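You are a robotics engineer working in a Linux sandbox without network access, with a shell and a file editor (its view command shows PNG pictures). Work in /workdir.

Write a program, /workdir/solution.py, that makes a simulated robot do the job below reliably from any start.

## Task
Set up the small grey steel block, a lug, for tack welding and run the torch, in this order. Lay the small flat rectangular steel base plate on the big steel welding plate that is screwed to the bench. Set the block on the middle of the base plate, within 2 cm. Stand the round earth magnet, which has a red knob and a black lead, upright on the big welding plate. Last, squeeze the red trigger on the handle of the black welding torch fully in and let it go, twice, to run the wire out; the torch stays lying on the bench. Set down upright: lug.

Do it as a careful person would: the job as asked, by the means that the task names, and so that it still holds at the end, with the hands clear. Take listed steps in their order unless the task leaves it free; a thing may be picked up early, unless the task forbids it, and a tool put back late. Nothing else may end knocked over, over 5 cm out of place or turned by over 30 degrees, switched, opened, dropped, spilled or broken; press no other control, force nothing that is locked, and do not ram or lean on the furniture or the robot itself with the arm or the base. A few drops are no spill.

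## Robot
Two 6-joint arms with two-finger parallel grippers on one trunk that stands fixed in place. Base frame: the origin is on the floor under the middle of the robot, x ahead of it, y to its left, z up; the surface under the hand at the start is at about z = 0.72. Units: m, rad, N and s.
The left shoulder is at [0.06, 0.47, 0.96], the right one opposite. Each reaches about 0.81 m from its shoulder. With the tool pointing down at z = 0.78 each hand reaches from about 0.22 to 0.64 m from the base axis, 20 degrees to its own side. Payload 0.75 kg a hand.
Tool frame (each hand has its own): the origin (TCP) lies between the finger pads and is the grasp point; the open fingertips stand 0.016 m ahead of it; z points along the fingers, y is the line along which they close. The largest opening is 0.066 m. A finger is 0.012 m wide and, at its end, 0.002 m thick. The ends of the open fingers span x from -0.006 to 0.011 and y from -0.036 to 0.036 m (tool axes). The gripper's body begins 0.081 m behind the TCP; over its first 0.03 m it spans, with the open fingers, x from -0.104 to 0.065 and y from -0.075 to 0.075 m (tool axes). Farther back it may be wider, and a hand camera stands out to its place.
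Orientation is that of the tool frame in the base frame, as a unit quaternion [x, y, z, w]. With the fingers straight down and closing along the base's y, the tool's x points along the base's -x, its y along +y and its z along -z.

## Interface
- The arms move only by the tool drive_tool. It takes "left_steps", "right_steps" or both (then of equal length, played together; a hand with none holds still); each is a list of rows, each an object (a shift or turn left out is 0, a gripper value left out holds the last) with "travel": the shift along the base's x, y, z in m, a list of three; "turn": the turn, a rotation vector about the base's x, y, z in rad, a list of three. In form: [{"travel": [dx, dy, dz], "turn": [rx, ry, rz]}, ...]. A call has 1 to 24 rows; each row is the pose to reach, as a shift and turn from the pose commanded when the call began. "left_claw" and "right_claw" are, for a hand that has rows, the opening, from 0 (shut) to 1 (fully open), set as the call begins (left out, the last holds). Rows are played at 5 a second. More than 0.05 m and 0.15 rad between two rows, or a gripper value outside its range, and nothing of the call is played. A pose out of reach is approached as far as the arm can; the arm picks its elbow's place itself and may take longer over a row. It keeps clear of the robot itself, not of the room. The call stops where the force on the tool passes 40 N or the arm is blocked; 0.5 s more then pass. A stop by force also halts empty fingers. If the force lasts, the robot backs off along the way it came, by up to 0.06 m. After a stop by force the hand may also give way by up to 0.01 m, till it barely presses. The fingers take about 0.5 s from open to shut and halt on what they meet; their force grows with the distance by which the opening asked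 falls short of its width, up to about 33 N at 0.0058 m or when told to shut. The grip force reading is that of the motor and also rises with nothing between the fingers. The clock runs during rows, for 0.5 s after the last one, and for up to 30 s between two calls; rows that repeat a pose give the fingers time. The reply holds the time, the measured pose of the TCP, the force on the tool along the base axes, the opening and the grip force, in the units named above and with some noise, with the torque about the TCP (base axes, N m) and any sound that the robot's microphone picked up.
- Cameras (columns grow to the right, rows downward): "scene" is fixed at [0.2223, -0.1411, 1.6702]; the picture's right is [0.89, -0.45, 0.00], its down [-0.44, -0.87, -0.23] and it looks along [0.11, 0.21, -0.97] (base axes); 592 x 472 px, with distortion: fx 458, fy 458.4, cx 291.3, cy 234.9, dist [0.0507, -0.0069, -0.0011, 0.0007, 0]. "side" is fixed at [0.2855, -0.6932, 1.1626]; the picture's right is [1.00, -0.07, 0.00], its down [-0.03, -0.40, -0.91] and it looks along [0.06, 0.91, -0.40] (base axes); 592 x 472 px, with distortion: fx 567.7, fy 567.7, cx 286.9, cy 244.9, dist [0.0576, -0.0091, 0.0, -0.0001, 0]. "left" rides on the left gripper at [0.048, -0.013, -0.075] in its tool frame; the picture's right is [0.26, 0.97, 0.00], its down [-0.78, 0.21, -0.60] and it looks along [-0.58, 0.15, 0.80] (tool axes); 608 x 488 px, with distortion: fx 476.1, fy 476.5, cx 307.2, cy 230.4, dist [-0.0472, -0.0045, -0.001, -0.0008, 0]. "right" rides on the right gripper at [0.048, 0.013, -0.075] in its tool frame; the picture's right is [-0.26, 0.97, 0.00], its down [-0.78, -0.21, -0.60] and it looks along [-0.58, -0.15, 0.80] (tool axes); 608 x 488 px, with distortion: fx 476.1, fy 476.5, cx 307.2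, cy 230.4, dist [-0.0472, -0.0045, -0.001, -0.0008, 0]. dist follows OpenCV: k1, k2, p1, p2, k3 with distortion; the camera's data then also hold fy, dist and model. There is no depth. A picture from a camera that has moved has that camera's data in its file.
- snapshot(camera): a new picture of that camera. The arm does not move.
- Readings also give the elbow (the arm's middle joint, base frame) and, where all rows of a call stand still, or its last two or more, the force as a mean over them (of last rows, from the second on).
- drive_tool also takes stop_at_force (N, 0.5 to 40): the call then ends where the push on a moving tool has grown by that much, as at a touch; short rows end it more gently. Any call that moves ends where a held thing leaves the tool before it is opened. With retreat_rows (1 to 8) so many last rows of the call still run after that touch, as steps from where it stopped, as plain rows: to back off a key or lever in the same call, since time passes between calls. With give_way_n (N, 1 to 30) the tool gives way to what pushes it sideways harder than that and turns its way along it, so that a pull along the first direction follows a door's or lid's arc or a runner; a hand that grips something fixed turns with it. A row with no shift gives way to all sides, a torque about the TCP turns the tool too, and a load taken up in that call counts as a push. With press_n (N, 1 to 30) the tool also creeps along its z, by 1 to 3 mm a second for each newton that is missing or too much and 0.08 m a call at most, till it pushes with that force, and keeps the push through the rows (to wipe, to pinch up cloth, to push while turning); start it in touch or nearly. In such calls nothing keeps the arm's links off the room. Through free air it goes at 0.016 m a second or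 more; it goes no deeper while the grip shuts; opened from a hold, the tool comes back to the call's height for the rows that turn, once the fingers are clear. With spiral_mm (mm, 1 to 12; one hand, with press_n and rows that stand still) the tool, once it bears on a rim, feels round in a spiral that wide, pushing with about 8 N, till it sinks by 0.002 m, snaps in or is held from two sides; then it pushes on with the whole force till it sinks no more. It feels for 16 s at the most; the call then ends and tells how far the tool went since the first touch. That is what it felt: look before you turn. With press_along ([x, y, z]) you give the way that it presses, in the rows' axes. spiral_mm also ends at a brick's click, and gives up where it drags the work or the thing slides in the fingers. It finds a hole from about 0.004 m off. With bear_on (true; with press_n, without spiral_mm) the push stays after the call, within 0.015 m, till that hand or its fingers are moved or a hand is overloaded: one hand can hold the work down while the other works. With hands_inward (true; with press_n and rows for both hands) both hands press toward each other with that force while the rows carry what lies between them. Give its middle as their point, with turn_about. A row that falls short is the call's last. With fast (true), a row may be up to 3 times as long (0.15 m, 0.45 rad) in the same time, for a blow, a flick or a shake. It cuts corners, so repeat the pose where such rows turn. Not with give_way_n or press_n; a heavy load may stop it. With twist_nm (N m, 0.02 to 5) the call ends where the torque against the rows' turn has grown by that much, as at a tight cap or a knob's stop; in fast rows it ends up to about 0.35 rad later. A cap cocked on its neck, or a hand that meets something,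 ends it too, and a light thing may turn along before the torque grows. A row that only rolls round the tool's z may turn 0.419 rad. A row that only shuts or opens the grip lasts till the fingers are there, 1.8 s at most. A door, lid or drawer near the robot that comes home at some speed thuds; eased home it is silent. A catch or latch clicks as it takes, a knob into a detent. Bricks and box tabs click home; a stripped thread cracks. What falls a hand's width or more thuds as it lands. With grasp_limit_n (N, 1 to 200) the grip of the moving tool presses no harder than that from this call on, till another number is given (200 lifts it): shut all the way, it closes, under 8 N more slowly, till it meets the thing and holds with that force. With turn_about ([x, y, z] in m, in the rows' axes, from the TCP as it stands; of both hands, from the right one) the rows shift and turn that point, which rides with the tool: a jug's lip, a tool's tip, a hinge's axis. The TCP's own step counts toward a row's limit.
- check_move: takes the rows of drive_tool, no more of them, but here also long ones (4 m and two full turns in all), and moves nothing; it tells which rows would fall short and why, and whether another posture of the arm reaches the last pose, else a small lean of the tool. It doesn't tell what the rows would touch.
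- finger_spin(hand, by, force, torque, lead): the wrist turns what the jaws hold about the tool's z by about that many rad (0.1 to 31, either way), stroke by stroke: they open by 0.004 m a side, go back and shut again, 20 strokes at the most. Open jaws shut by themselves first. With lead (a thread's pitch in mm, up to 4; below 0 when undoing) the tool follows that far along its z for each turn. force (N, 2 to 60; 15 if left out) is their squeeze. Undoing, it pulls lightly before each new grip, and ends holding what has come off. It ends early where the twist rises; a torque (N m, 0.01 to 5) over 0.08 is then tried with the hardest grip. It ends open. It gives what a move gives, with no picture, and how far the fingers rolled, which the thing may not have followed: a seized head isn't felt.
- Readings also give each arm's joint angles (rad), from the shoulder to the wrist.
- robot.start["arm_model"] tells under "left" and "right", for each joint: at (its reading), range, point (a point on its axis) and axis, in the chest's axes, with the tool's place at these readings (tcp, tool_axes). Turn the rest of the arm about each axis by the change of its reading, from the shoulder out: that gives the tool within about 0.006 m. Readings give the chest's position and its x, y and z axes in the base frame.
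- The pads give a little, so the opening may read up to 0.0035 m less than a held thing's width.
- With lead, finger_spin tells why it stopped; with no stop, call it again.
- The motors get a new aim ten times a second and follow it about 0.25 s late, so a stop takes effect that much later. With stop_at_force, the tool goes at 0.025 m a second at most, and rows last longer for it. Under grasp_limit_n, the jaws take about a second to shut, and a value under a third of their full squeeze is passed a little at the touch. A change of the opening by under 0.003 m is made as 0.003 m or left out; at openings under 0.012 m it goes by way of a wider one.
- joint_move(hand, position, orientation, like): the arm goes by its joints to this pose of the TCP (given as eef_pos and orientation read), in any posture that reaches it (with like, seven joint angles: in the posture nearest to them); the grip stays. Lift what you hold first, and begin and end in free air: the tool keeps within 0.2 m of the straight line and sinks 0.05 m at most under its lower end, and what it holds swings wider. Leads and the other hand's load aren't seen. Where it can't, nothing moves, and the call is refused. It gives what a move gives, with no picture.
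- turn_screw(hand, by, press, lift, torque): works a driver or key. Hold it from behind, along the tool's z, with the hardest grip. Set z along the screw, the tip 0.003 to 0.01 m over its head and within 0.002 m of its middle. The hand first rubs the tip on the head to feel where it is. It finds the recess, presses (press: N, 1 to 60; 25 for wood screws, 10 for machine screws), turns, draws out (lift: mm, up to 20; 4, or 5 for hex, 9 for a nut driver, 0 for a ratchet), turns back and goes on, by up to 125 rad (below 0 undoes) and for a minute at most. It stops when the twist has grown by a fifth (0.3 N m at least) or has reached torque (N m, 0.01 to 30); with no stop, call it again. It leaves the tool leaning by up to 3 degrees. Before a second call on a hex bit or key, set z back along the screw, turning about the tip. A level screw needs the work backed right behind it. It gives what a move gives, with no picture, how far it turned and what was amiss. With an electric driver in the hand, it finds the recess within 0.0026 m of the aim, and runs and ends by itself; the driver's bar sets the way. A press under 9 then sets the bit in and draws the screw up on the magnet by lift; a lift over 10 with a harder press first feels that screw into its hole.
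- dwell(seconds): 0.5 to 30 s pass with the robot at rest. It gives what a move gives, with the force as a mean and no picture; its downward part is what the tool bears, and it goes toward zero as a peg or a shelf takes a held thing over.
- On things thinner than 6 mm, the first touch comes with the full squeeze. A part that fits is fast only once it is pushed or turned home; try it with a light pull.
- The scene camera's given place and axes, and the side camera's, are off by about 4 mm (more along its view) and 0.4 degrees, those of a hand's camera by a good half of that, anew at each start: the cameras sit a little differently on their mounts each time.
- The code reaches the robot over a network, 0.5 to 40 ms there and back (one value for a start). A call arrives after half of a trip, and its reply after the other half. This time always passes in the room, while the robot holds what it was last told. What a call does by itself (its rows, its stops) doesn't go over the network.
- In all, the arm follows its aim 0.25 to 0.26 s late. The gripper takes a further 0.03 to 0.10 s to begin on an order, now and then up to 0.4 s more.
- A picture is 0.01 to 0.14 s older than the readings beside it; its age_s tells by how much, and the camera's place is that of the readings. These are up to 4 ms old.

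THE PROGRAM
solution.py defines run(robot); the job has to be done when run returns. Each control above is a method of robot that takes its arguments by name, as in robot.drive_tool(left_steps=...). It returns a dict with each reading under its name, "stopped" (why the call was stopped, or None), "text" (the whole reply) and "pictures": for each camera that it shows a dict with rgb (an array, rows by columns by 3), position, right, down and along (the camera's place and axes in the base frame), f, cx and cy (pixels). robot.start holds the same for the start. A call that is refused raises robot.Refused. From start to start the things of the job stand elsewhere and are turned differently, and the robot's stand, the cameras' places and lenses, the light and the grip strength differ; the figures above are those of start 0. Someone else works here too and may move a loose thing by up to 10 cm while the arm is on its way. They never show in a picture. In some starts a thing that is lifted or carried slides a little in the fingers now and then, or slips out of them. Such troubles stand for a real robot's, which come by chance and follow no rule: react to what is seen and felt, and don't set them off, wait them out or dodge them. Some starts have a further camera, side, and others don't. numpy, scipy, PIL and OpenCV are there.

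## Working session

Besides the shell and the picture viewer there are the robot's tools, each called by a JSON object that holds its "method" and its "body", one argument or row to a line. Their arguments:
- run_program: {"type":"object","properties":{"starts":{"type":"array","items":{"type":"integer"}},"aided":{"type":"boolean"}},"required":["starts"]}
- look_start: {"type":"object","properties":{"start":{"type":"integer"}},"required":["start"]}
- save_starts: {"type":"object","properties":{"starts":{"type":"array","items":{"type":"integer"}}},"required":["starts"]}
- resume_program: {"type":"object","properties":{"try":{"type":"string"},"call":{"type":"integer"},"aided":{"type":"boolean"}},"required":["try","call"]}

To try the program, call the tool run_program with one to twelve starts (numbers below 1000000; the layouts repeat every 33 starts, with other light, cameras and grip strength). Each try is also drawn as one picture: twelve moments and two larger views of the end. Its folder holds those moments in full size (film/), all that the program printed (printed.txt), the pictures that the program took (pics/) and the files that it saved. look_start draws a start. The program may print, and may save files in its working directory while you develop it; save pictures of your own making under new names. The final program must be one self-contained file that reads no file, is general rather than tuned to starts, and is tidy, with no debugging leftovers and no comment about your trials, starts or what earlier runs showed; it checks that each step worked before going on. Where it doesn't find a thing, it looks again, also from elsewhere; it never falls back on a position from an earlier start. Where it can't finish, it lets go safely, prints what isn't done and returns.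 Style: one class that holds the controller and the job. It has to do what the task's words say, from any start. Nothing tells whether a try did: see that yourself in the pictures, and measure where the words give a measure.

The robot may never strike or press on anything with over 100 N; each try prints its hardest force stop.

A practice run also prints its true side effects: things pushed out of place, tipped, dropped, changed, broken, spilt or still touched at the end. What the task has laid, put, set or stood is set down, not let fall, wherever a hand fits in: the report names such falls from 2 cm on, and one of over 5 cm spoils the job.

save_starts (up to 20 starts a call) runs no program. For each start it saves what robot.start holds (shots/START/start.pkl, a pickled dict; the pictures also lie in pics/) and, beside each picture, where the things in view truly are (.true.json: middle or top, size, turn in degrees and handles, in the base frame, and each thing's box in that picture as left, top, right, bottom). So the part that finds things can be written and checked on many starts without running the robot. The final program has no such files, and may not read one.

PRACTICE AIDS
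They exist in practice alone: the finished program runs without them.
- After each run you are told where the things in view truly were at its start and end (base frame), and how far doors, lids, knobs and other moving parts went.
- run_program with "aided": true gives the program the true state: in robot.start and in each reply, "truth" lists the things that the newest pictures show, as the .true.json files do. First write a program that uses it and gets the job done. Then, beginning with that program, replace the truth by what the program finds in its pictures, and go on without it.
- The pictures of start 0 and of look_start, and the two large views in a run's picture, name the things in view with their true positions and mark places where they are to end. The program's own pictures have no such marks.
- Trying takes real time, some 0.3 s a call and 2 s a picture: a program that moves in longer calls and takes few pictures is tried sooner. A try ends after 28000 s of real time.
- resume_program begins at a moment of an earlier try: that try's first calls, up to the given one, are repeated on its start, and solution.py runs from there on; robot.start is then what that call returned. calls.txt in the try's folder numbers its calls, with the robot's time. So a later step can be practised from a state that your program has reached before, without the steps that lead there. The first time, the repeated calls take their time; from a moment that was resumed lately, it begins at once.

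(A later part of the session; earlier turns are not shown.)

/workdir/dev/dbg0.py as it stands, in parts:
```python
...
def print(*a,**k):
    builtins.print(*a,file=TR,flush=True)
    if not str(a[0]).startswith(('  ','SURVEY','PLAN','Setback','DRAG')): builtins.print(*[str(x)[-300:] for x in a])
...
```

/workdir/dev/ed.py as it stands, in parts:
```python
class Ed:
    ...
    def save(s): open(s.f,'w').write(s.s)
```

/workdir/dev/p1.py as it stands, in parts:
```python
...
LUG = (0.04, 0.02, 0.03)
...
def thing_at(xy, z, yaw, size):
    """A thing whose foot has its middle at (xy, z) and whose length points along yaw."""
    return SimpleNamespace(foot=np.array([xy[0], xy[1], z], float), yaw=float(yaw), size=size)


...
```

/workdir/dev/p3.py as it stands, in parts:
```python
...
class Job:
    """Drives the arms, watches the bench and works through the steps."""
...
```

{"method": "run_program", "body": {
  "starts": [245,246,247,248,249,250,251,252,253,254,268,277]
}}

```text
start 245: the program ran to its end; ended at 646 s after 191 calls; force stops 0; side effects: none; picture: runs/046_start245/film.png
truly, at the start (base frame, m): steel base plate middle [0.269, -0.064, 0.724], turned 62.0 degrees; welding plate top [0.6, 0.29, 0.732], turned -90.0 degrees; steel lug middle [0.346, 0.179, 0.735], turned -171.0 degrees; steel base plate top top [0.269, -0.064, 0.728], turned 62.0 degrees; earth magnet middle [0.6, -0.049, 0.743], turned -21.0 degrees; torch trigger middle [0.494, -0.156, 0.735], slid to -0.0 (shut 0.0, open 0.005); welding torch middle [0.485, -0.136, 0.735], turned -90.0 degrees; bench grinder start button middle [0.622, -0.199, 0.765], slid to -0.0 (shut 0.0, open 0.005); bench grinder stop button middle [0.622, -0.243, 0.765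], slid to -0.0 (shut 0.0, open 0.005); earth lead middle [0.603, -0.232, 0.738]; drive wheel middle [0.7, -0.115, 0.85], turned to 0.0 degrees (shut 0.0, open 360.0); pliers middle [0.602, 0.527, 0.728], turned 5.0 degrees; welder power switch middle [0.579, -0.506, 0.841], turned to 90.0 degrees (shut 0.0, open 90.0); wire brush middle [0.585, 0.615, 0.74], turned 0.0 degrees
truly, at the end (base frame, m): steel base plate middle [0.538, 0.322, 0.736], turned 75.0 degrees; welding plate top [0.6, 0.29, 0.732], turned -90.0 degrees; steel lug middle [0.544, 0.319, 0.755], turned -172.0 degrees; steel base plate top top [0.538, 0.322, 0.74], turned 75.0 degrees; earth magnet middle [0.512, 0.156, 0.755], turned 12.0 degrees; torch trigger middle [0.479, -0.156, 0.735], slid to -0.0 (shut 0.0, open 0.005)
truly, parts that move: torch trigger slides from 0 (shut) to 5 (open) mm: -0 at the start, -0 to 5.1 on the way, -0 at the end; bench grinder start button slides from 0 (shut) to 5 (open) mm: -0 at the start, -0 to -0 on the way, -0 at the end; bench grinder stop button slides from 0 (shut) to 5 (open) mm: -0 at the start, -0 to -0 on the way, -0 at the end; drive wheel turns from 0 (shut) to 360 (open) degrees: 0 at the start, 0 to 0 on the way, 0 at the end; welder power switch turns from 0 (shut) to 90 (open) degrees: 90 at the start, 90 to 90 on the way, 90 at the end; current dial turns from -60 (shut) to 60 (open) degrees: 0 at the start, 0 to 0 on the way, 0 at the end
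Setback: the left hand stopped in row 5 (left hand): the held thing left the tool; the commanded pose is now the measured one.
The job is done.

start 246: the program ran to its end; ended at 667 s after 249 calls; force stops 4, the hardest at 46 N; side effects: none; picture: runs/046_start246/film.png
truly, at the start (base frame, m): steel base plate middle [0.262, 0.166, 0.724], turned 80.0 degrees; welding plate top [0.55, 0.29, 0.732], turned -90.0 degrees; steel lug middle [0.353, 0.365, 0.735], turned -87.0 degrees; steel base plate top top [0.262, 0.166, 0.728], turned 80.0 degrees; earth magnet middle [0.558, -0.035, 0.743], turned 30.0 degrees; torch trigger middle [0.444, -0.157, 0.735], slid to -0.0 (shut 0.0, open 0.005); welding torch middle [0.435, -0.136, 0.735], turned -90.0 degrees; bench grinder start button middle [0.572, -0.199, 0.765], slid to -0.0 (shut 0.0, open 0.005); earth lead middle [0.554, -0.214, 0.733]; drive wheel middle [0.65, -0.115, 0.85], turned to 0.0 degrees (shut 0.0, open 360.0); bench grinder stop button middle [0.572, -0.243, 0.765], slid to -0.0 (shut 0.0, open 0.005); pliers middle [0.552, 0.527, 0.728], turned 5.0 degrees; wire brush middle [0.535, 0.615, 0.74], turned 0.0 degrees
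truly, at the end (base frame, m): steel base plate middle [0.493, 0.371, 0.736], turned 80.0 degrees; welding plate top [0.55, 0.29, 0.732], turned -90.0 degrees; steel lug middle [0.495, 0.372, 0.755], turned -89.0 degrees; steel base plate top top [0.493, 0.371, 0.74], turned 80.0 degrees; earth magnet middle [0.466, 0.178, 0.755], turned 65.0 degrees; torch trigger middle [0.441, -0.156, 0.735], slid to -0.0 (shut 0.0, open 0.005)
truly, parts that move: torch trigger slides from 0 (shut) to 5 (open) mm: -0 at the start, -0 to 5.1 on the way, -0 at the end; bench grinder start button slides from 0 (shut) to 5 (open) mm: -0 at the start, -0 to -0 on the way, -0 at the end; drive wheel turns from 0 (shut) to 360 (open) degrees: 0 at the start, 0 to 0 on the way, 0 at the end; bench grinder stop button slides from 0 (shut) to 5 (open) mm: -0 at the start, -0 to -0 on the way, -0 at the end; bench scale tare button slides from 0 (shut) to 2 (open) mm: -0 at the start, -0 to -0 on the way, -0 at the end
Setback: the left hand stopped in row 1 (left hand): the force on the tool passed its limit at 44 N (the readings are from after the stop); the commanded pose is now the measured one.
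Setback: the left hand stopped in row 6 (left hand): the force on the tool passed its limit at 46 N (the readings are from after the stop); the commanded pose is now the measured one.
Setback: the left hand stopped in row 1 (left hand): the force on the tool passed its limit at 40 N (the readings are from after the stop); the commanded pose is now the measured one.
The job is done.

start 247: the program ran to its end; ended at 1478 s after 372 calls; force stops 0; side effects: none; picture: runs/046_start247/film.png
truly, at the start (base frame, m): steel base plate middle [0.286, 0.053, 0.724], turned -86.0 degrees; welding plate top [0.65, 0.24, 0.732], turned -90.0 degrees; steel lug middle [0.427, 0.246, 0.735], turned 153.0 degrees; steel base plate top top [0.286, 0.053, 0.728], turned -86.0 degrees; earth magnet middle [0.624, -0.145, 0.743], turned -90.0 degrees; torch trigger middle [0.544, -0.207, 0.735], slid to -0.0 (shut 0.0, open 0.005); welding torch middle [0.535, -0.186, 0.735], turned -90.0 degrees; bench grinder start button middle [0.672, -0.249, 0.765], slid to -0.0 (shut 0.0, open 0.005); drive wheel middle [0.75, -0.165, 0.85], turned to 0.0 degrees (shut 0.0, open 360.0); bench grinder stop button middle [0.672, -0.293, 0.765], slid to -0.0 (shut 0.0, open 0.005); earth lead middle [0.646, -0.345, 0.74]
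truly, at the end (base frame, m): steel base plate middle [0.598, 0.335, 0.736], turned -40.0 degrees; welding plate top [0.65, 0.24, 0.732], turned -90.0 degrees; steel lug middle [0.601, 0.338, 0.755], turned 160.0 degrees; steel base plate top top [0.598, 0.335, 0.74], turned -40.0 degrees; earth magnet middle [0.599, -0.001, 0.747], turned -82.0 degrees; torch trigger middle [0.541, -0.208, 0.735], slid to -0.0 (shut 0.0, open 0.005)
truly, parts that move: torch trigger slides from 0 (shut) to 5 (open) mm: -0 at the start, -0 to -0 on the way, -0 at the end; bench grinder start button slides from 0 (shut) to 5 (open) mm: -0 at the start, -0 to -0 on the way, -0 at the end; drive wheel turns from 0 (shut) to 360 (open) degrees: 0 at the start, 0 to 0 on the way, 0 at the end; bench grinder stop button slides from 0 (shut) to 5 (open) mm: -0 at the start, -0 to -0 on the way, -0 at the end; welder power switch turns from 0 (shut) to 90 (open) degrees: 90 at the start, 90 to 90 on the way, 90 at the end
Setback: the fingers shut to 0.0574 m.
Setback: no hand can get at the earth magnet.
Setback: no hand can get at the earth magnet.
Setback: no hand can get at the earth magnet.
Setback: no hand can get at the earth magnet.
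Setback: no hand can get at the earth magnet.
Setback: no hand can get at the earth magnet.
Setback: no hand can get at the earth magnet.
Setback: no hand can get at the earth magnet.
Setback: no hand can get at the earth magnet.
Setback: no hand can get at the earth magnet.
Setback: no hand can get at the earth magnet.
Setback: no hand can get at the earth magnet.
Setback: no hand can get at the earth magnet.
Not done: standing the earth magnet on the welding plate; squeezing the torch's trigger twice.

start 248: the program ran to its end; ended at 431 s after 154 calls; force stops 0; side effects: none; picture: runs/046_start248/film.png
truly, at the start (base frame, m): steel base plate middle [0.242, -0.116, 0.724], turned 61.0 degrees; welding plate top [0.55, 0.24, 0.732], turned -90.0 degrees; steel lug middle [0.32, 0.253, 0.735], turned -107.0 degrees; steel base plate top top [0.242, -0.116, 0.728], turned 61.0 degrees; earth magnet middle [0.526, -0.107, 0.743], turned -97.0 degrees; torch trigger middle [0.444, -0.207, 0.735], slid to -0.0 (shut 0.0, open 0.005); welding torch middle [0.435, -0.186, 0.735], turned -90.0 degrees; bench grinder start button middle [0.572, -0.249, 0.765], slid to -0.0 (shut 0.0, open 0.005); drive wheel middle [0.65, -0.165, 0.85], turned to 0.0 degrees (shut 0.0, open 360.0); bench grinder stop button middle [0.572, -0.293, 0.765], slid to -0.0 (shut 0.0, open 0.005); earth lead middle [0.552, -0.34, 0.727]; pliers middle [0.552, 0.477, 0.728], turned 5.0 degrees; welder power switch middle [0.529, -0.556, 0.841], turned to 90.0 degrees (shut 0.0, open 90.0)
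truly, at the end (base frame, m): steel base plate middle [0.495, 0.318, 0.736], turned -69.0 degrees; welding plate top [0.55, 0.24, 0.732], turned -90.0 degrees; steel lug middle [0.498, 0.321, 0.755], turned -110.0 degrees; steel base plate top top [0.495, 0.318, 0.74], turned -69.0 degrees; earth magnet middle [0.458, 0.104, 0.755], turned -41.0 degrees; torch trigger middle [0.435, -0.206, 0.735], slid to -0.0 (shut 0.0, open 0.005)
truly, parts that move: torch trigger slides from 0 (shut) to 5 (open) mm: -0 at the start, -0 to 5.1 on the way, -0 at the end; bench grinder start button slides from 0 (shut) to 5 (open) mm: -0 at the start, -0 to -0 on the way, -0 at the end; drive wheel turns from 0 (shut) to 360 (open) degrees: 0 at the start, 0 to 0 on the way, 0 at the end; bench grinder stop button slides from 0 (shut) to 5 (open) mm: -0 at the start, -0 to -0 on the way, -0 at the end; welder power switch turns from 0 (shut) to 90 (open) degrees: 90 at the start, 90 to 90 on the way, 90 at the end; current dial turns from -60 (shut) to 60 (open) degrees: 0 at the start, 0 to 0 on the way, 0 at the end; trigger mode switch turns from 0 (shut) to 90 (open) degrees: 0 at the start, 0 to 0 on the way, 0 at the end
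Setback: the hand does not see the thing as it was.
The job is done.

start 249: the program ran to its end; ended at 769 s after 229 calls; force stops 0; side effects: steel base plate was let fall 2 cm into its place; picture: runs/046_start249/film.png
truly, at the start (base frame, m): steel base plate middle [0.263, -0.102, 0.724], turned -140.0 degrees; welding plate top [0.6, 0.19, 0.732], turned -90.0 degrees; steel lug middle [0.4, 0.042, 0.735], turned 85.0 degrees; steel base plate top top [0.263, -0.102, 0.728], turned -140.0 degrees; earth magnet middle [0.591, -0.1, 0.743], turned 92.0 degrees; torch trigger middle [0.494, -0.256, 0.735], slid to -0.0 (shut 0.0, open 0.005); welding torch middle [0.485, -0.236, 0.735], turned -90.0 degrees; bench grinder start button middle [0.622, -0.299, 0.765], slid to -0.0 (shut 0.0, open 0.005); earth lead middle [0.574, -0.312, 0.73]; drive wheel middle [0.7, -0.215, 0.85], turned to 0.0 degrees (shut 0.0, open 360.0); bench grinder stop button middle [0.622, -0.343, 0.765], slid to -0.0 (shut 0.0, open 0.005); welder power switch middle [0.579, -0.606, 0.841], turned to 90.0 degrees (shut 0.0, open 90.0); pliers middle [0.602, 0.427, 0.728], turned 5.0 degrees
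truly, at the end (base frame, m): steel base plate middle [0.506, 0.206, 0.736], turned 130.0 degrees; welding plate top [0.6, 0.19, 0.732], turned -90.0 degrees; steel lug middle [0.509, 0.208, 0.755], turned 39.0 degrees; steel base plate top top [0.506, 0.206, 0.74], turned 130.0 degrees; earth magnet middle [0.505, 0.069, 0.755], turned 140.0 degrees; torch trigger middle [0.484, -0.257, 0.735], slid to -0.0 (shut 0.0, open 0.005)
truly, parts that move: torch trigger slides from 0 (shut) to 5 (open) mm: -0 at the start, -0 to 5 on the way, -0 at the end; bench grinder start button slides from 0 (shut) to 5 (open) mm: -0 at the start, -0 to -0 on the way, -0 at the end; drive wheel turns from 0 (shut) to 360 (open) degrees: 0 at the start, 0 to 0 on the way, 0 at the end; bench grinder stop button slides from 0 (shut) to 5 (open) mm: -0 at the start, -0 to -0 on the way, -0 at the end; welder power switch turns from 0 (shut) to 90 (open) degrees: 90 at the start, 90 to 90 on the way, 90 at the end; current dial turns from -60 (shut) to 60 (open) degrees: 0 at the start, 0 to 0 on the way, 0 at the end; trigger mode switch turns from 0 (shut) to 90 (open) degrees: 0 at the start, 0 to 0 on the way, 0 at the end
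Setback: the left hand stopped in row 19 (left hand): the held thing left the tool; the commanded pose is now the measured one.
Setback: the left hand stopped in row 24 (left hand): the held thing left the tool; the commanded pose is now the measured one.
Setback: the left hand stopped in row 15 (left hand): the held thing left the tool; the commanded pose is now the measured one.
The job is done.

start 250: the program ran to its end; ended at 437 s after 138 calls; force stops 0; side effects: none; picture: runs/046_start250/film.png
truly, at the start (base frame, m): steel base plate middle [0.238, -0.025, 0.724], turned 30.0 degrees; welding plate top [0.55, 0.19, 0.732], turned -90.0 degrees; steel lug middle [0.269, 0.082, 0.735], turned -100.0 degrees; steel base plate top top [0.238, -0.025, 0.728], turned 30.0 degrees; earth magnet middle [0.536, -0.07, 0.743], turned -149.0 degrees; torch trigger middle [0.444, -0.257, 0.735], slid to -0.0 (shut 0.0, open 0.005); welding torch middle [0.435, -0.236, 0.735], turned -90.0 degrees; earth lead middle [0.527, -0.3, 0.751]; drive wheel middle [0.65, -0.215, 0.85], turned to 0.0 degrees (shut 0.0, open 360.0); bench grinder start button middle [0.572, -0.299, 0.765], slid to -0.0 (shut 0.0, open 0.005); bench grinder stop button middle [0.572, -0.343, 0.765], slid to -0.0 (shut 0.0, open 0.005); quench pot middle [0.785, -0.125, 0.773], turned -90.0 degrees; pliers middle [0.552, 0.427, 0.728], turned 5.0 degrees
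truly, at the end (base frame, m): steel base plate middle [0.498, 0.258, 0.736], turned 49.0 degrees; welding plate top [0.55, 0.19, 0.732], turned -90.0 degrees; steel lug middle [0.492, 0.254, 0.755], turned -101.0 degrees; steel base plate top top [0.498, 0.258, 0.74], turned 49.0 degrees; earth magnet middle [0.462, 0.048, 0.755], turned -122.0 degrees; torch trigger middle [0.443, -0.256, 0.735], slid to -0.0 (shut 0.0, open 0.005)
truly, parts that move: torch trigger slides from 0 (shut) to 5 (open) mm: -0 at the start, -0 to 5 on the way, -0 at the end; drive wheel turns from 0 (shut) to 360 (open) degrees: 0 at the start, 0 to 0 on the way, 0 at the end; bench grinder start button slides from 0 (shut) to 5 (open) mm: -0 at the start, -0 to -0 on the way, -0 at the end; bench grinder stop button slides from 0 (shut) to 5 (open) mm: -0 at the start, -0 to -0 on the way, -0 at the end; bench scale tare button slides from 0 (shut) to 2 (open) mm: -0 at the start, -0 to -0 on the way, -0 at the end
The job is done.

start 251: the program ran to its end; ended at 722 s after 203 calls; force stops 0; side effects: none; picture: runs/046_start251/film.png
truly, at the start (base frame, m): steel base plate middle [0.28, 0.037, 0.724], turned 33.0 degrees; welding plate top [0.65, 0.24, 0.732], turned -90.0 degrees; steel lug middle [0.266, 0.302, 0.735], turned -46.0 degrees; steel base plate top top [0.28, 0.037, 0.728], turned 33.0 degrees; earth magnet middle [0.64, -0.105, 0.743], turned 175.0 degrees; torch trigger middle [0.544, -0.207, 0.735], slid to -0.0 (shut 0.0, open 0.005); welding torch middle [0.535, -0.186, 0.735], turned -90.0 degrees; earth lead middle [0.583, -0.306, 0.749]; bench grinder start button middle [0.672, -0.249, 0.765], slid to -0.0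 (shut 0.0, open 0.005); drive wheel middle [0.75, -0.165, 0.85], turned to 0.0 degrees (shut 0.0, open 360.0); bench grinder stop button middle [0.672, -0.293, 0.765], slid to -0.0 (shut 0.0, open 0.005)
truly, at the end (base frame, m): steel base plate middle [0.591, 0.342, 0.736], turned -4.0 degrees; welding plate top [0.65, 0.24, 0.732], turned -90.0 degrees; steel lug middle [0.595, 0.339, 0.755], turned -164.0 degrees; steel base plate top top [0.591, 0.342, 0.74], turned -4.0 degrees; earth magnet middle [0.561, 0.196, 0.755], turned -127.0 degrees; torch trigger middle [0.533, -0.207, 0.735], slid to -0.0 (shut 0.0, open 0.005)
truly, parts that move: torch trigger slides from 0 (shut) to 5 (open) mm: -0 at the start, -0 to 5 on the way, -0 at the end; bench grinder start button slides from 0 (shut) to 5 (open) mm: -0 at the start, -0 to -0 on the way, -0 at the end; drive wheel turns from 0 (shut) to 360 (open) degrees: 0 at the start, 0 to 0 on the way, 0 at the end; bench grinder stop button slides from 0 (shut) to 5 (open) mm: -0 at the start, -0 to -0 on the way, -0 at the end; bench scale tare button slides from 0 (shut) to 2 (open) mm: -0 at the start, -0 to -0 on the way, -0 at the end; welder power switch turns from 0 (shut) to 90 (open) degrees: 90 at the start, 90 to 90 on the way, 90 at the end; current dial turns from -60 (shut) to 60 (open) degrees: 0 at the start, 0 to 0 on the way, 0 at the end; trigger mode switch turns from 0 (shut) to 90 (open) degrees: 0 at the start, 0 to 0 on the way, 0 at the end
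The job is done.

start 252: the program ran to its end; ended at 313 s after 130 calls; force stops 1, the hardest at 43 N; side effects: steel base plate was let fall 2 cm into its place; picture: runs/046_start252/film.png
truly, at the start (base frame, m): steel base plate middle [0.24, 0.15, 0.724], turned 18.0 degrees; welding plate top [0.55, 0.29, 0.732], turned -90.0 degrees; steel lug middle [0.337, 0.284, 0.735], turned 69.0 degrees; steel base plate top top [0.24, 0.15, 0.728], turned 18.0 degrees; earth magnet middle [0.55, 0.046, 0.743], turned -10.0 degrees; torch trigger middle [0.444, -0.156, 0.735], slid to -0.0 (shut 0.0, open 0.005); welding torch middle [0.435, -0.136, 0.735], turned -90.0 degrees; bench grinder start button middle [0.572, -0.199, 0.765], slid to -0.0 (shut 0.0, open 0.005); drive wheel middle [0.65, -0.115, 0.85], turned to 0.0 degrees (shut 0.0, open 360.0); pliers middle [0.552, 0.527, 0.728], turned 5.0 degrees; bench grinder stop button middle [0.572, -0.243, 0.765], slid to -0.0 (shut 0.0, open 0.005); earth lead middle [0.573, -0.29, 0.727]; wire brush middle [0.535, 0.615, 0.74], turned 0.0 degrees
truly, at the end (base frame, m): steel base plate middle [0.485, 0.334, 0.736], turned 22.0 degrees; welding plate top [0.55, 0.29, 0.732], turned -90.0 degrees; steel lug middle [0.486, 0.332, 0.755], turned 67.0 degrees; steel base plate top top [0.485, 0.334, 0.74], turned 22.0 degrees; earth magnet middle [0.525, 0.16, 0.755], turned -20.0 degrees; torch trigger middle [0.441, -0.157, 0.735], slid to -0.0 (shut 0.0, open 0.005)
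truly, parts that move: torch trigger slides from 0 (shut) to 5 (open) mm: -0 at the start, -0 to 5 on the way, -0 at the end; bench grinder start button slides from 0 (shut) to 5 (open) mm: -0 at the start, -0 to -0 on the way, -0 at the end; drive wheel turns from 0 (shut) to 360 (open) degrees: 0 at the start, 0 to 0 on the way, 0 at the end; bench grinder stop button slides from 0 (shut) to 5 (open) mm: -0 at the start, -0 to -0 on the way, -0 at the end; bench scale tare button slides from 0 (shut) to 2 (open) mm: -0 at the start, -0 to -0 on the way, -0 at the end; welder power switch turns from 0 (shut) to 90 (open) degrees: 90 at the start, 90 to 90 on the way, 90 at the end
Setback: the left hand stopped in row 1 (left hand): the force on the tool passed its limit at 43 N (the readings are from after the stop); the commanded pose is now the measured one.
Setback: the left hand stopped in row 21 (left hand): the held thing left the tool; the commanded pose is now the measured one.
The job is done.

start 253: the program ran to its end; ended at 376 s after 138 calls; force stops 1, the hardest at 40 N; side effects: none; picture: runs/046_start253/film.png
truly, at the start (base frame, m): steel base plate middle [0.242, 0.053, 0.724], turned -77.0 degrees; welding plate top [0.55, 0.19, 0.732], turned -90.0 degrees; steel lug middle [0.27, 0.166, 0.735], turned 88.0 degrees; steel base plate top top [0.242, 0.053, 0.728], turned -77.0 degrees; earth magnet middle [0.578, -0.137, 0.743], turned -49.0 degrees; torch trigger middle [0.444, -0.257, 0.735], slid to -0.0 (shut 0.0, open 0.005); welding torch middle [0.435, -0.236, 0.735], turned -90.0 degrees; drive wheel middle [0.65, -0.215, 0.85], turned to 0.0 degrees (shut 0.0, open 360.0); bench grinder start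 button middle [0.572, -0.299, 0.765], slid to -0.0 (shut 0.0, open 0.005); bench grinder stop button middle [0.572, -0.343, 0.765], slid to -0.0 (shut 0.0, open 0.005); earth lead middle [0.541, -0.423, 0.736]; pliers middle [0.552, 0.427, 0.728], turned 5.0 degrees; quench pot middle [0.785, -0.125, 0.773], turned -90.0 degrees; welder power switch middle [0.529, -0.606, 0.841], turned to 90.0 degrees (shut 0.0, open 90.0)
truly, at the end (base frame, m): steel base plate middle [0.49, 0.269, 0.736], turned -83.0 degrees; welding plate top [0.55, 0.19, 0.732], turned -90.0 degrees; steel lug middle [0.489, 0.267, 0.755], turned 87.0 degrees; steel base plate top top [0.49, 0.269, 0.74], turned -83.0 degrees; earth magnet middle [0.463, 0.072, 0.755], turned -10.0 degrees; torch trigger middle [0.442, -0.256, 0.735], slid to -0.0 (shut 0.0, open 0.005)
truly, parts that move: torch trigger slides from 0 (shut) to 5 (open) mm: -0 at the start, -0 to 5.1 on the way, -0 at the end; drive wheel turns from 0 (shut) to 360 (open) degrees: 0 at the start, 0 to 0 on the way, 0 at the end; bench grinder start button slides from 0 (shut) to 5 (open) mm: -0 at the start, -0 to -0 on the way, -0 at the end; bench grinder stop button slides from 0 (shut) to 5 (open) mm: -0 at the start, -0 to -0 on the way, -0 at the end; welder power switch turns from 0 (shut) to 90 (open) degrees: 90 at the start, 90 to 90 on the way, 90 at the end; bench scale tare button slides from 0 (shut) to 2 (open) mm: -0 at the start, -0 to -0 on the way, -0 at the end; current dial turns from -60 (shut) to 60 (open) degrees: 0 at the start, 0 to 0 on the way, 0 at the end; trigger mode switch turns from 0 (shut) to 90 (open) degrees: 0 at the start, 0 to 0 on the way, 0 at the end
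The job is done.

start 254: the program ran to its end; ended at 495 s after 160 calls; force stops 0; side effects: none; picture: runs/046_start254/film.png
truly, at the start (base frame, m): steel base plate middle [0.273, -0.082, 0.724], turned 12.0 degrees; welding plate top [0.6, 0.19, 0.732], turned -90.0 degrees; steel lug middle [0.233, 0.261, 0.735], turned -37.0 degrees; steel base plate top top [0.273, -0.082, 0.728], turned 12.0 degrees; earth magnet middle [0.6, -0.129, 0.743], turned -117.0 degrees; torch trigger middle [0.494, -0.257, 0.735], slid to -0.0 (shut 0.0, open 0.005); welding torch middle [0.485, -0.236, 0.735], turned -90.0 degrees; drive wheel middle [0.7, -0.215, 0.85], turned to 0.0 degrees (shut 0.0, open 360.0); bench grinder start button middle [0.622, -0.299, 0.765], slid to -0.0 (shut 0.0, open 0.005); bench grinder stop button middle [0.622, -0.343, 0.765], slid to -0.0 (shut 0.0, open 0.005); earth lead middle [0.551, -0.403, 0.742]; pliers middle [0.602, 0.427, 0.728], turned 5.0 degrees
truly, at the end (base frame, m): steel base plate middle [0.538, 0.263, 0.736], turned -51.0 degrees; welding plate top [0.6, 0.19, 0.732], turned -90.0 degrees; steel lug middle [0.533, 0.256, 0.755], turned -141.0 degrees; steel base plate top top [0.538, 0.263, 0.74], turned -51.0 degrees; earth magnet middle [0.509, 0.055, 0.755], turned -83.0 degrees; torch trigger middle [0.492, -0.256, 0.735], slid to -0.0 (shut 0.0, open 0.005)
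truly, parts that move: torch trigger slides from 0 (shut) to 5 (open) mm: -0 at the start, -0 to 5 on the way, -0 at the end; drive wheel turns from 0 (shut) to 360 (open) degrees: 0 at the start, 0 to 0 on the way, 0 at the end; bench grinder start button slides from 0 (shut) to 5 (open) mm: -0 at the start, -0 to -0 on the way, -0 at the end; bench grinder stop button slides from 0 (shut) to 5 (open) mm: -0 at the start, -0 to -0 on the way, -0 at the end; bench scale tare button slides from 0 (shut) to 2 (open) mm: -0 at the start, -0 to -0 on the way, -0 at the end
The job is done.

start 268: the program ran to its end; ended at 531 s after 168 calls; force stops 0; side effects: none; picture: runs/046_start268/film.png
truly, at the start (base frame, m): steel base plate middle [0.341, -0.061, 0.724], turned 73.0 degrees; welding plate top [0.6, 0.19, 0.732], turned -90.0 degrees; steel lug middle [0.229, 0.235, 0.735], turned -94.0 degrees; steel base plate top top [0.341, -0.061, 0.728], turned 73.0 degrees; earth magnet middle [0.591, -0.057, 0.743], turned 64.0 degrees; torch trigger middle [0.494, -0.257, 0.735], slid to -0.0 (shut 0.0, open 0.005); welding torch middle [0.485, -0.236, 0.735], turned -90.0 degrees; bench grinder start button middle [0.622, -0.299, 0.765], slid to -0.0 (shut 0.0, open 0.005); drive wheel middle [0.7, -0.215, 0.85], turned to 0.0 degrees (shut 0.0, open 360.0); bench grinder stop button middle [0.622, -0.343, 0.765], slid to -0.0 (shut 0.0, open 0.005); earth lead middle [0.628, -0.334, 0.729]
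truly, at the end (base frame, m): steel base plate middle [0.537, 0.263, 0.736], turned 99.0 degrees; welding plate top [0.6, 0.19, 0.732], turned -90.0 degrees; steel lug middle [0.543, 0.269, 0.755], turned -3.0 degrees; steel base plate top top [0.537, 0.263, 0.74], turned 99.0 degrees; earth magnet middle [0.52, 0.05, 0.755], turned 24.0 degrees; torch trigger middle [0.491, -0.257, 0.735], slid to -0.0 (shut 0.0, open 0.005)
truly, parts that move: torch trigger slides from 0 (shut) to 5 (open) mm: -0 at the start, -0 to 5 on the way, -0 at the end; bench grinder start button slides from 0 (shut) to 5 (open) mm: -0 at the start, -0 to -0 on the way, -0 at the end; drive wheel turns from 0 (shut) to 360 (open) degrees: 0 at the start, 0 to 0 on the way, 0 at the end; bench grinder stop button slides from 0 (shut) to 5 (open) mm: -0 at the start, -0 to -0 on the way, -0 at the end; bench scale tare button slides from 0 (shut) to 2 (open) mm: -0 at the start, -0 to -0 on the way, -0 at the end
The job is done.

start 277: the program ran to its end; ended at 501 s after 187 calls; force stops 1, the hardest at 40 N; side effects: none; picture: runs/046_start277/film.png
truly, at the start (base frame, m): steel base plate middle [0.285, -0.126, 0.724], turned -15.0 degrees; welding plate top [0.55, 0.24, 0.732], turned -90.0 degrees; steel lug middle [0.345, 0.262, 0.735], turned -109.0 degrees; steel base plate top top [0.285, -0.126, 0.728], turned -15.0 degrees; earth magnet middle [0.553, 0.005, 0.743], turned 6.0 degrees; torch trigger middle [0.444, -0.206, 0.735], slid to -0.0 (shut 0.0, open 0.005); welding torch middle [0.435, -0.186, 0.735], turned -90.0 degrees; drive wheel middle [0.65, -0.165, 0.85], turned to 0.0 degrees (shut 0.0, open 360.0); bench grinder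 start button middle [0.572, -0.249, 0.765], slid to -0.0 (shut 0.0, open 0.005); bench grinder stop button middle [0.572, -0.293, 0.765], slid to -0.0 (shut 0.0, open 0.005); earth lead middle [0.577, -0.324, 0.727]
truly, at the end (base frame, m): steel base plate middle [0.495, 0.314, 0.736], turned 50.0 degrees; welding plate top [0.55, 0.24, 0.732], turned -90.0 degrees; steel lug middle [0.5, 0.316, 0.755], turned -110.0 degrees; steel base plate top top [0.495, 0.314, 0.74], turned 50.0 degrees; earth magnet middle [0.481, 0.124, 0.755], turned 13.0 degrees; torch trigger middle [0.442, -0.206, 0.735], slid to -0.0 (shut 0.0, open 0.005)
truly, parts that move: torch trigger slides from 0 (shut) to 5 (open) mm: -0 at the start, -0 to 5.1 on the way, -0 at the end; drive wheel turns from 0 (shut) to 360 (open) degrees: 0 at the start, 0 to 0 on the way, 0 at the end; bench grinder start button slides from 0 (shut) to 5 (open) mm: -0 at the start, -0 to -0 on the way, -0 at the end; bench grinder stop button slides from 0 (shut) to 5 (open) mm: -0 at the start, -0 to -0 on the way, -0 at the end; welder power switch turns from 0 (shut) to 90 (open) degrees: 90 at the start, 90 to 90 on the way, 90 at the end
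Setback: the right hand stopped in row 1 (right hand): the force on the tool passed its limit at 40 N (the readings are from after the stop); the commanded pose is now the measured one.
Setback: the hand does not see the thing as it was.
The job is done.
```

View /workdir/runs/046_start247/film.png

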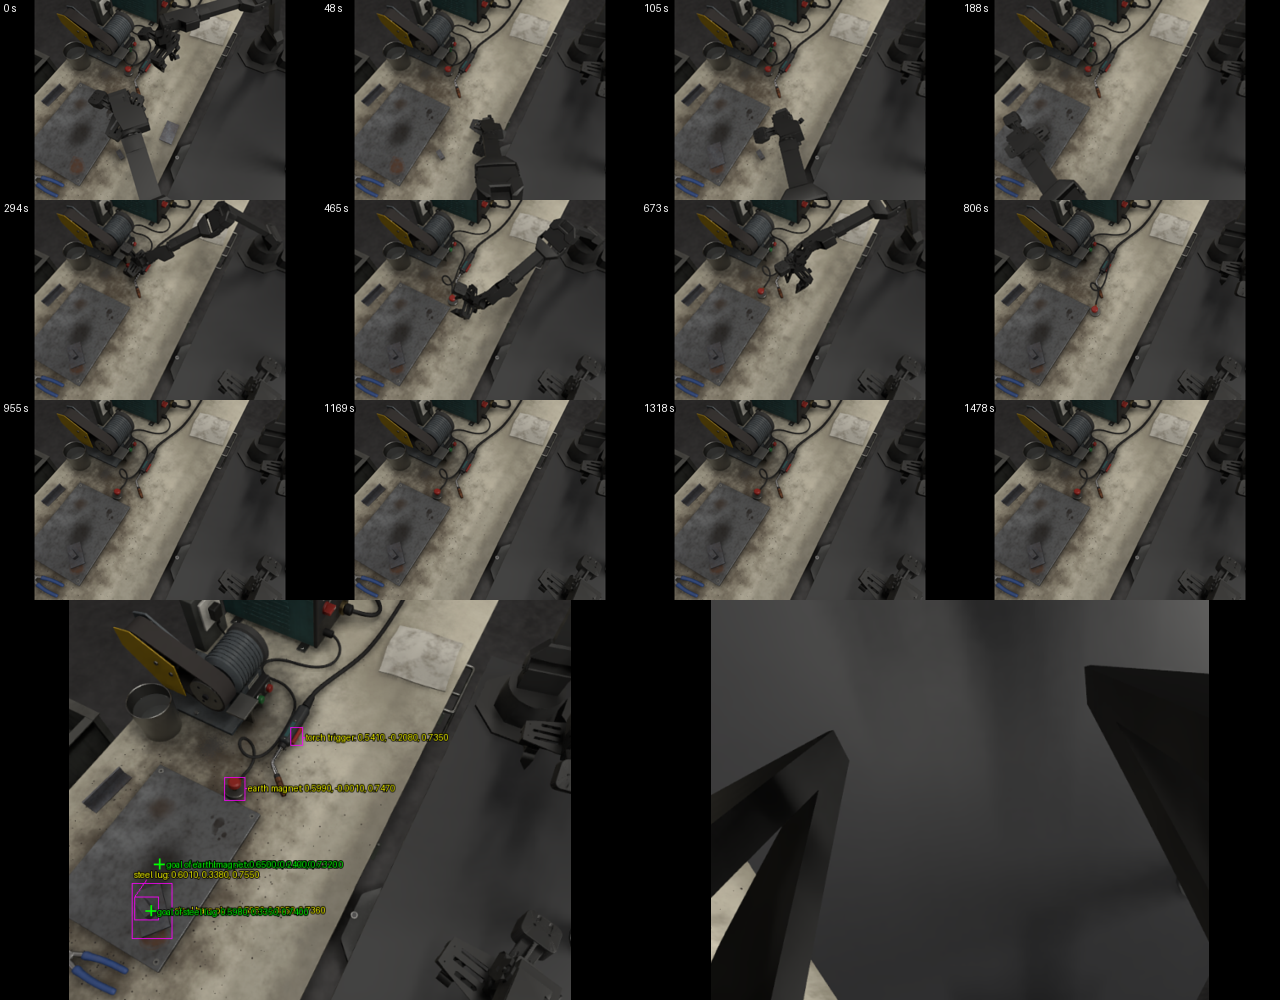

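```bash
cd /workdir/runs/046_start247; ls pics | grep png | tr '\n' ' '; echo; awk 'NR<240{printf "%s:%s%s ", $1,$2,substr($4,1,1)}' calls.txt; echo; ls film
```

```text
000_left.png 000_right.png 000_scene.png 000_side.png 011_scene.png 015_left.png 017_left.png 020_left.png 051_scene.png 055_left.png 057_left.png 060_left.png 089_scene.png 094_left.png 095_left.png 105_right.png 111_right.png 115_right.png 128_scene.png 132_left.png 133_left.png 143_right.png 149_right.png 152_right.png 179_scene.png 183_left.png 184_left.png 190_left.png 197_left.png 199_left.png 224_scene.png 228_left.png 229_left.png 238_right.png 244_right.png 247_right.png 273_scene.png 276_left.png 277_left.png 286_left.png 291_left.png 293_left.png 317_scene.png 321_left.png 322_left.png 325_scene.png 329_left.png 330_left.png 334_scene.png 337_left.png 338_left.png 341_scene.png 344_left.png 345_left.png 348_scene.png 352_left.png 353_left.png 357_scene.png 360_left.png 361_left.png 364_scene.png 368_left.png 369_left.png 373_scene.png 376_left.png 377_left.png 380_scene.png 384_left.png 385_left.png 389_scene.png 392_left.png 393_left.png 396_scene.png 400_left.png 401_left.png 404_scene.png 408_left.png 409_left.png 413_scene.png 417_left.png 418_left.png 
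1:5.5d 2:8.8d 3:14.2d 4:19.5d 5:24.9d 6:26.4d 7:26.4s 8:37.0d 9:40.0d 10:40.0s 11:42.0d 12:42.1s 13:43.5d 14:43.5s 15:44.8d 16:46.5d 17:48.0d 18:50.0d 19:55.3d 20:60.6d 21:63.8d 22:66.9d 23:72.2d 24:73.1d 25:76.3d 26:79.4d 27:82.5d 28:84.1d 29:89.4d 30:94.0d 31:99.5d 32:104.8d 33:110.3d 34:111.2d 35:111.3s 36:119.8d 37:121.9d 38:121.9s 39:125.8d 40:125.8s 41:127.9d 42:128.0s 43:129.4d 44:131.5d 45:133.3d 46:135.4d 47:140.8d 48:146.1d 49:148.2d 50:151.3d 51:156.7d 52:157.6d 53:160.8d 54:163.9d 55:167.0d 56:170.2d 57:172.3d 58:177.7d 59:182.2d 60:187.7d 61:193.0d 62:198.4d 63:201.7d 64:201.7s 65:210.5d 66:215.8d 67:218.8d 68:218.8s 69:219.1s 70:229.0d 71:234.2d 72:239.7d 73:245.1d 74:250.4d 75:255.9d 76:257.0d 77:257.1s 78:262.5d 79:264.6d 80:270.0d 81:273.3d 82:273.3s 83:277.8d 84:281.0d 85:281.0s 86:285.4d 87:289.8d 88:294.1d 89:295.6d 90:297.0d 91:302.3d 92:306.5d 93:311.9d 94:317.3d 95:322.6d 96:322.7s 97:332.1d 98:337.4d 99:338.3d 100:338.4s 101:338.6s 102:348.5d 103:351.0d 104:356.6d 105:361.9d 106:367.2d 107:372.6d 108:373.9d 109:373.9s 110:379.4d 111:383.3d 112:388.7d 113:392.0d 114:392.0s 115:397.5d 116:399.7d 117:399.7s 118:404.2d 119:408.6d 120:411.7d 121:413.2d 122:418.6d 123:419.9d 124:425.3d 125:427.4d 126:432.7d 127:438.1d 128:442.8d 129:445.9d 130:451.2d 131:452.2d 132:455.3d 133:458.4d 134:460.0d 135:465.3d 136:470.1d 137:475.5d 138:480.8d 139:486.2d 140:488.1d 141:488.1s 142:498.4d 143:503.7d 144:504.6d 145:504.7s 146:504.9s 147:515.4d 148:520.8d 149:526.1d 150:528.6d 151:528.6s 152:534.1d 153:537.4d 154:542.8d 155:546.1d 156:549.2d 157:549.2s 158:553.7d 159:553.8s 160:558.2d 161:561.4d 162:563.1d 163:568.5d 164:569.4d 165:574.7d 166:580.1d 167:584.0d 168:589.3d 169:591.7d 170:594.8d 171:600.1d 172:601.1d 173:604.2d 174:607.3d 175:610.5d 176:613.1d 177:618.5d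 178:623.0d 179:628.5d 180:633.9d 181:636.4d 182:636.5s 183:647.5d 184:652.8d 185:653.8d 186:653.8s 187:654.1s 188:665.4d 189:667.9d 190:673.5d 191:678.8d 192:684.2d 193:689.5d 194:690.8d 195:690.9s 196:696.4d 197:700.1d 198:705.4d 199:709.5d 200:709.6s 201:715.1d 202:716.0d 203:716.0s 204:720.5d 205:722.2d 206:727.6d 207:728.9d 208:734.2d 209:739.6d 210:744.9d 211:748.2d 212:753.6d 213:756.9d 214:760.0d 215:764.4d 216:767.5d 217:770.6d 218:773.8d 219:776.9d 220:778.4d 221:783.8d 222:788.7d 223:794.2d 224:799.5d 225:804.9d 226:806.0d 227:806.0s 228:816.1d 229:818.6d 230:818.6s 231:818.9s 232:826.5d 233:831.8d 234:837.1d 235:842.5d 236:847.8d 237:853.1d 238:856.7d 239:856.7s 
00_0s.png
01_48s.png
02_105s.png
03_188s.png
04_294s.png
05_465s.png
06_673s.png
07_806s.png
08_955s.png
09_1169s.png
10_1318s.png
11_1478s.png
```

```bash
cd /workdir/runs/046_start247/pics; python - <<'E'
from PIL import Image, ImageDraw
fs=['089_scene','128_scene','179_scene','224_scene','273_scene','317_scene']
W=Image.new('RGB',(1440,960))
for i,f in enumerate(fs):
    im=Image.open(f+'.png').convert('RGB').crop((130,70,370,310)).resize((480,480),Image.LANCZOS); ImageDraw.Draw(im).text((4,4),f,fill='yellow'); W.paste(im,(i%3*480,i//3*480))
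W.save('/workdir/view/a.png')
fs=['105_right','115_right','143_right','152_right','190_left','199_left','238_right','247_right','286_left','291_left','293_left']
W=Image.new('RGB',(1600,963))
for i,f in enumerate(fs):
    im=Image.open(f+'.png').convert('RGB').resize((400,321),Image.LANCZOS); ImageDraw.Draw(im).text((4,4),f,fill='yellow'); W.paste(im,(i%4*400,i//4*321))
W.save('/workdir/view/b.png')
E
awk 'NR>=239 && NR<290{printf "%s:%s%s ", $1,$2,substr($4,1,1)}' ../calls.txt
```

```text
239:856.7s 240:862.2d 241:863.5d 242:868.9d 243:873.4d 244:873.4s 245:878.0d 246:878.0s 247:882.4d 248:884.0d 249:889.3d 250:890.2d 251:895.5d 252:896.5d 253:901.8d 254:906.4d 255:909.5d 256:914.8d 257:915.9d 258:919.0d 259:922.1d 260:925.3d 261:928.4d 262:929.9d 263:935.3d 264:939.8d 265:945.4d 266:950.7d 267:954.8d 268:954.9s 269:966.1d 270:971.4d 271:972.3d 272:972.4s 273:972.7s 274:992.2d 275:996.7d 276:996.7s 277:1008.3d 278:1013.6d 279:1018.9d 280:1019.0s 281:1019.2s 282:1038.2d 283:1043.6d 284:1047.9d 285:1047.9s 286:1058.9d 287:1060.4d 288:1060.4s 289:1060.7s 
```

View /workdir/view/a.png

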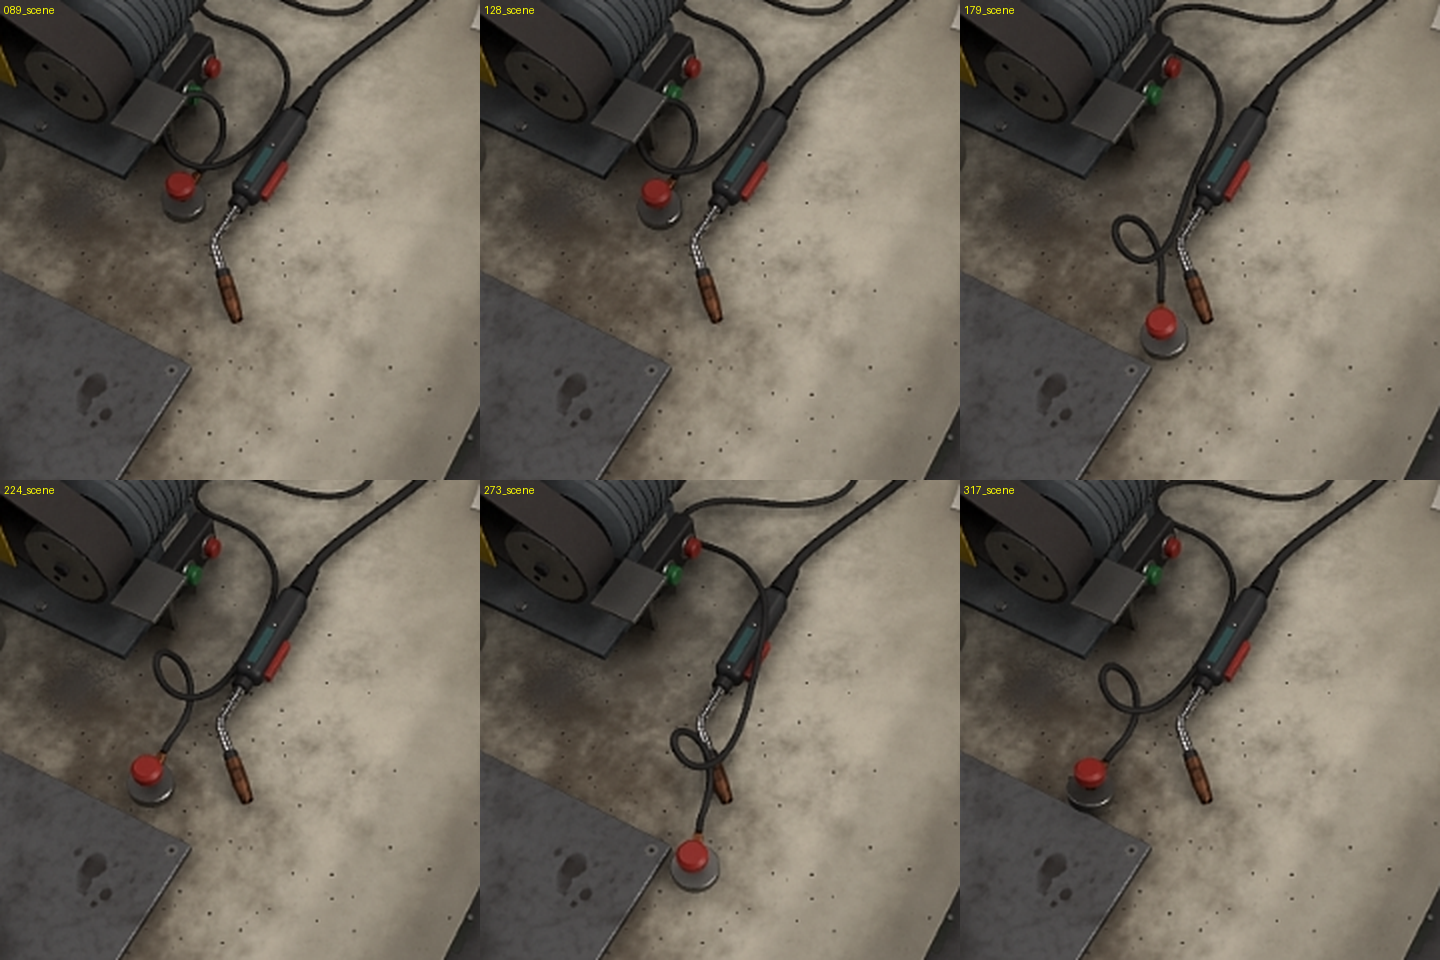

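View /workdir/view/b.png

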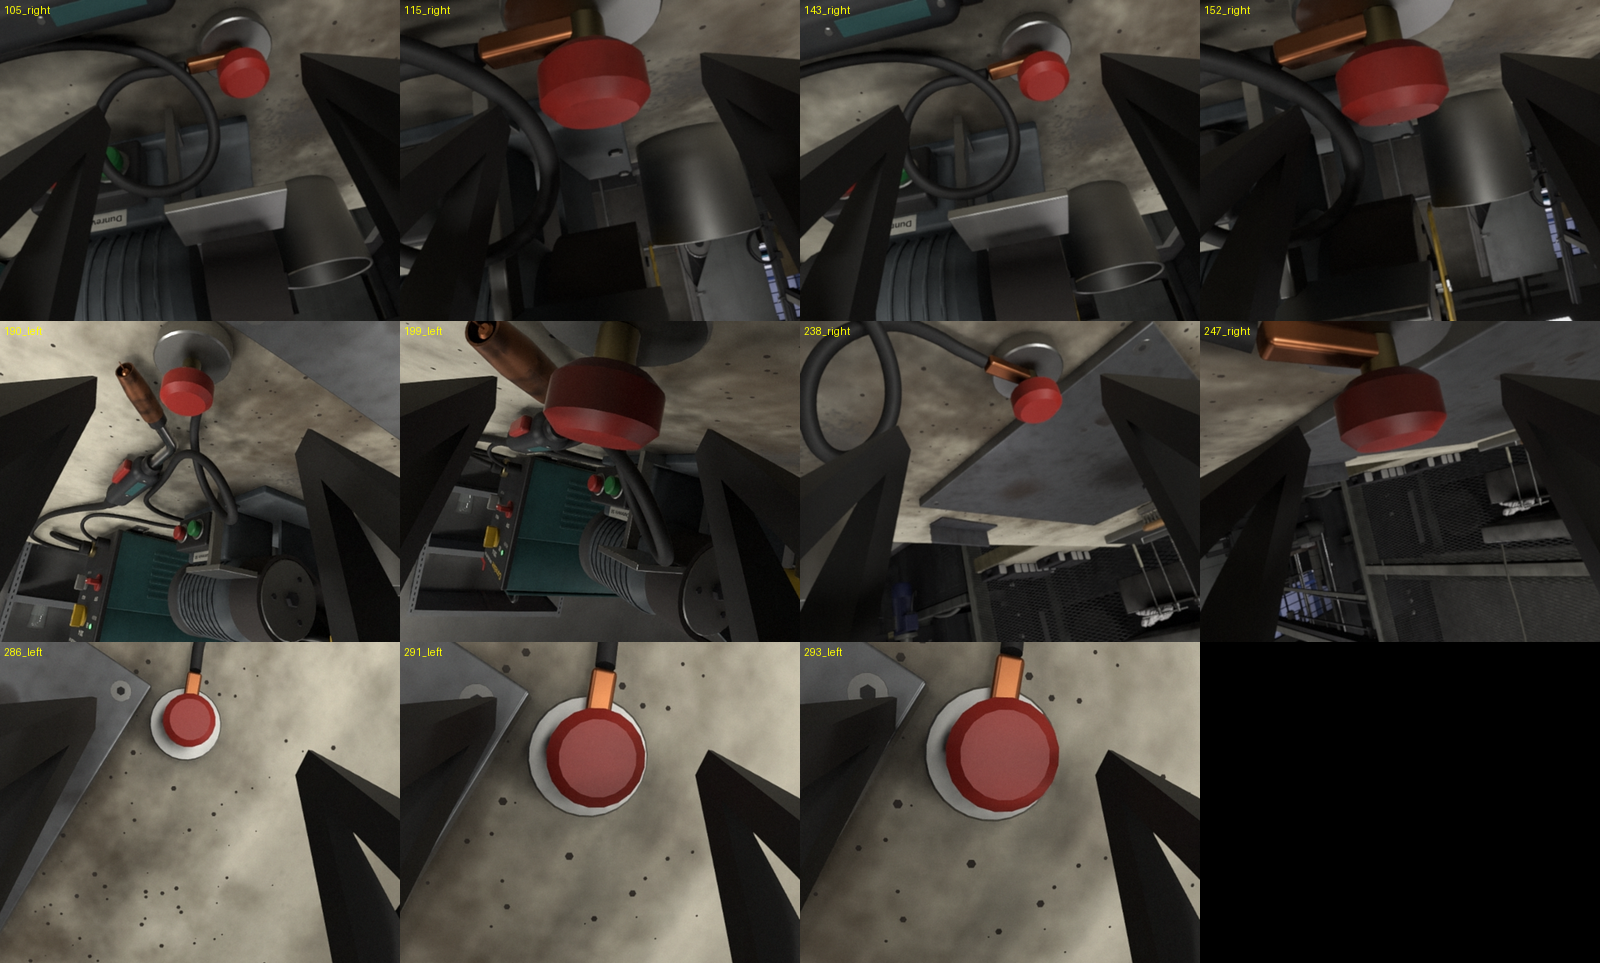

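```bash
cd /workdir/dev; cat > dbgc.py <<'E'
_init=Job.__init__
def init(s,r):
    _init(s,r); s.things={LUG:thing_at(LUGAT,.74,0,LUG)}
Job.__init__=init
class Film(Dbg):
    def drive(self,hand,stops,**k):
        try: super().drive(hand,stops,**k)
        finally:
            if self.arms[hand].carrying is not None: self.shot()
    def shot(self):
        self.robot.snapshot(camera='scene'); self.robot.snapshot(camera='side'); t=self.robot.T.get('earth magnet'); print('  shot',self.robot.n,t and (t['centre'],t['yaw']))
    def set_fingers(self,*a):
        w=super().set_fingers(*a); self.shot(); return w
Dbg=Film
E
cat p1.py p1b.py p2.py p3.py dbg0.py dbgc.py > ../solution.py; cat >> ../solution.py <<'E'
ROUNDS=1
LUGAT=(.601,.338)
E
```

```text
(no output)
```

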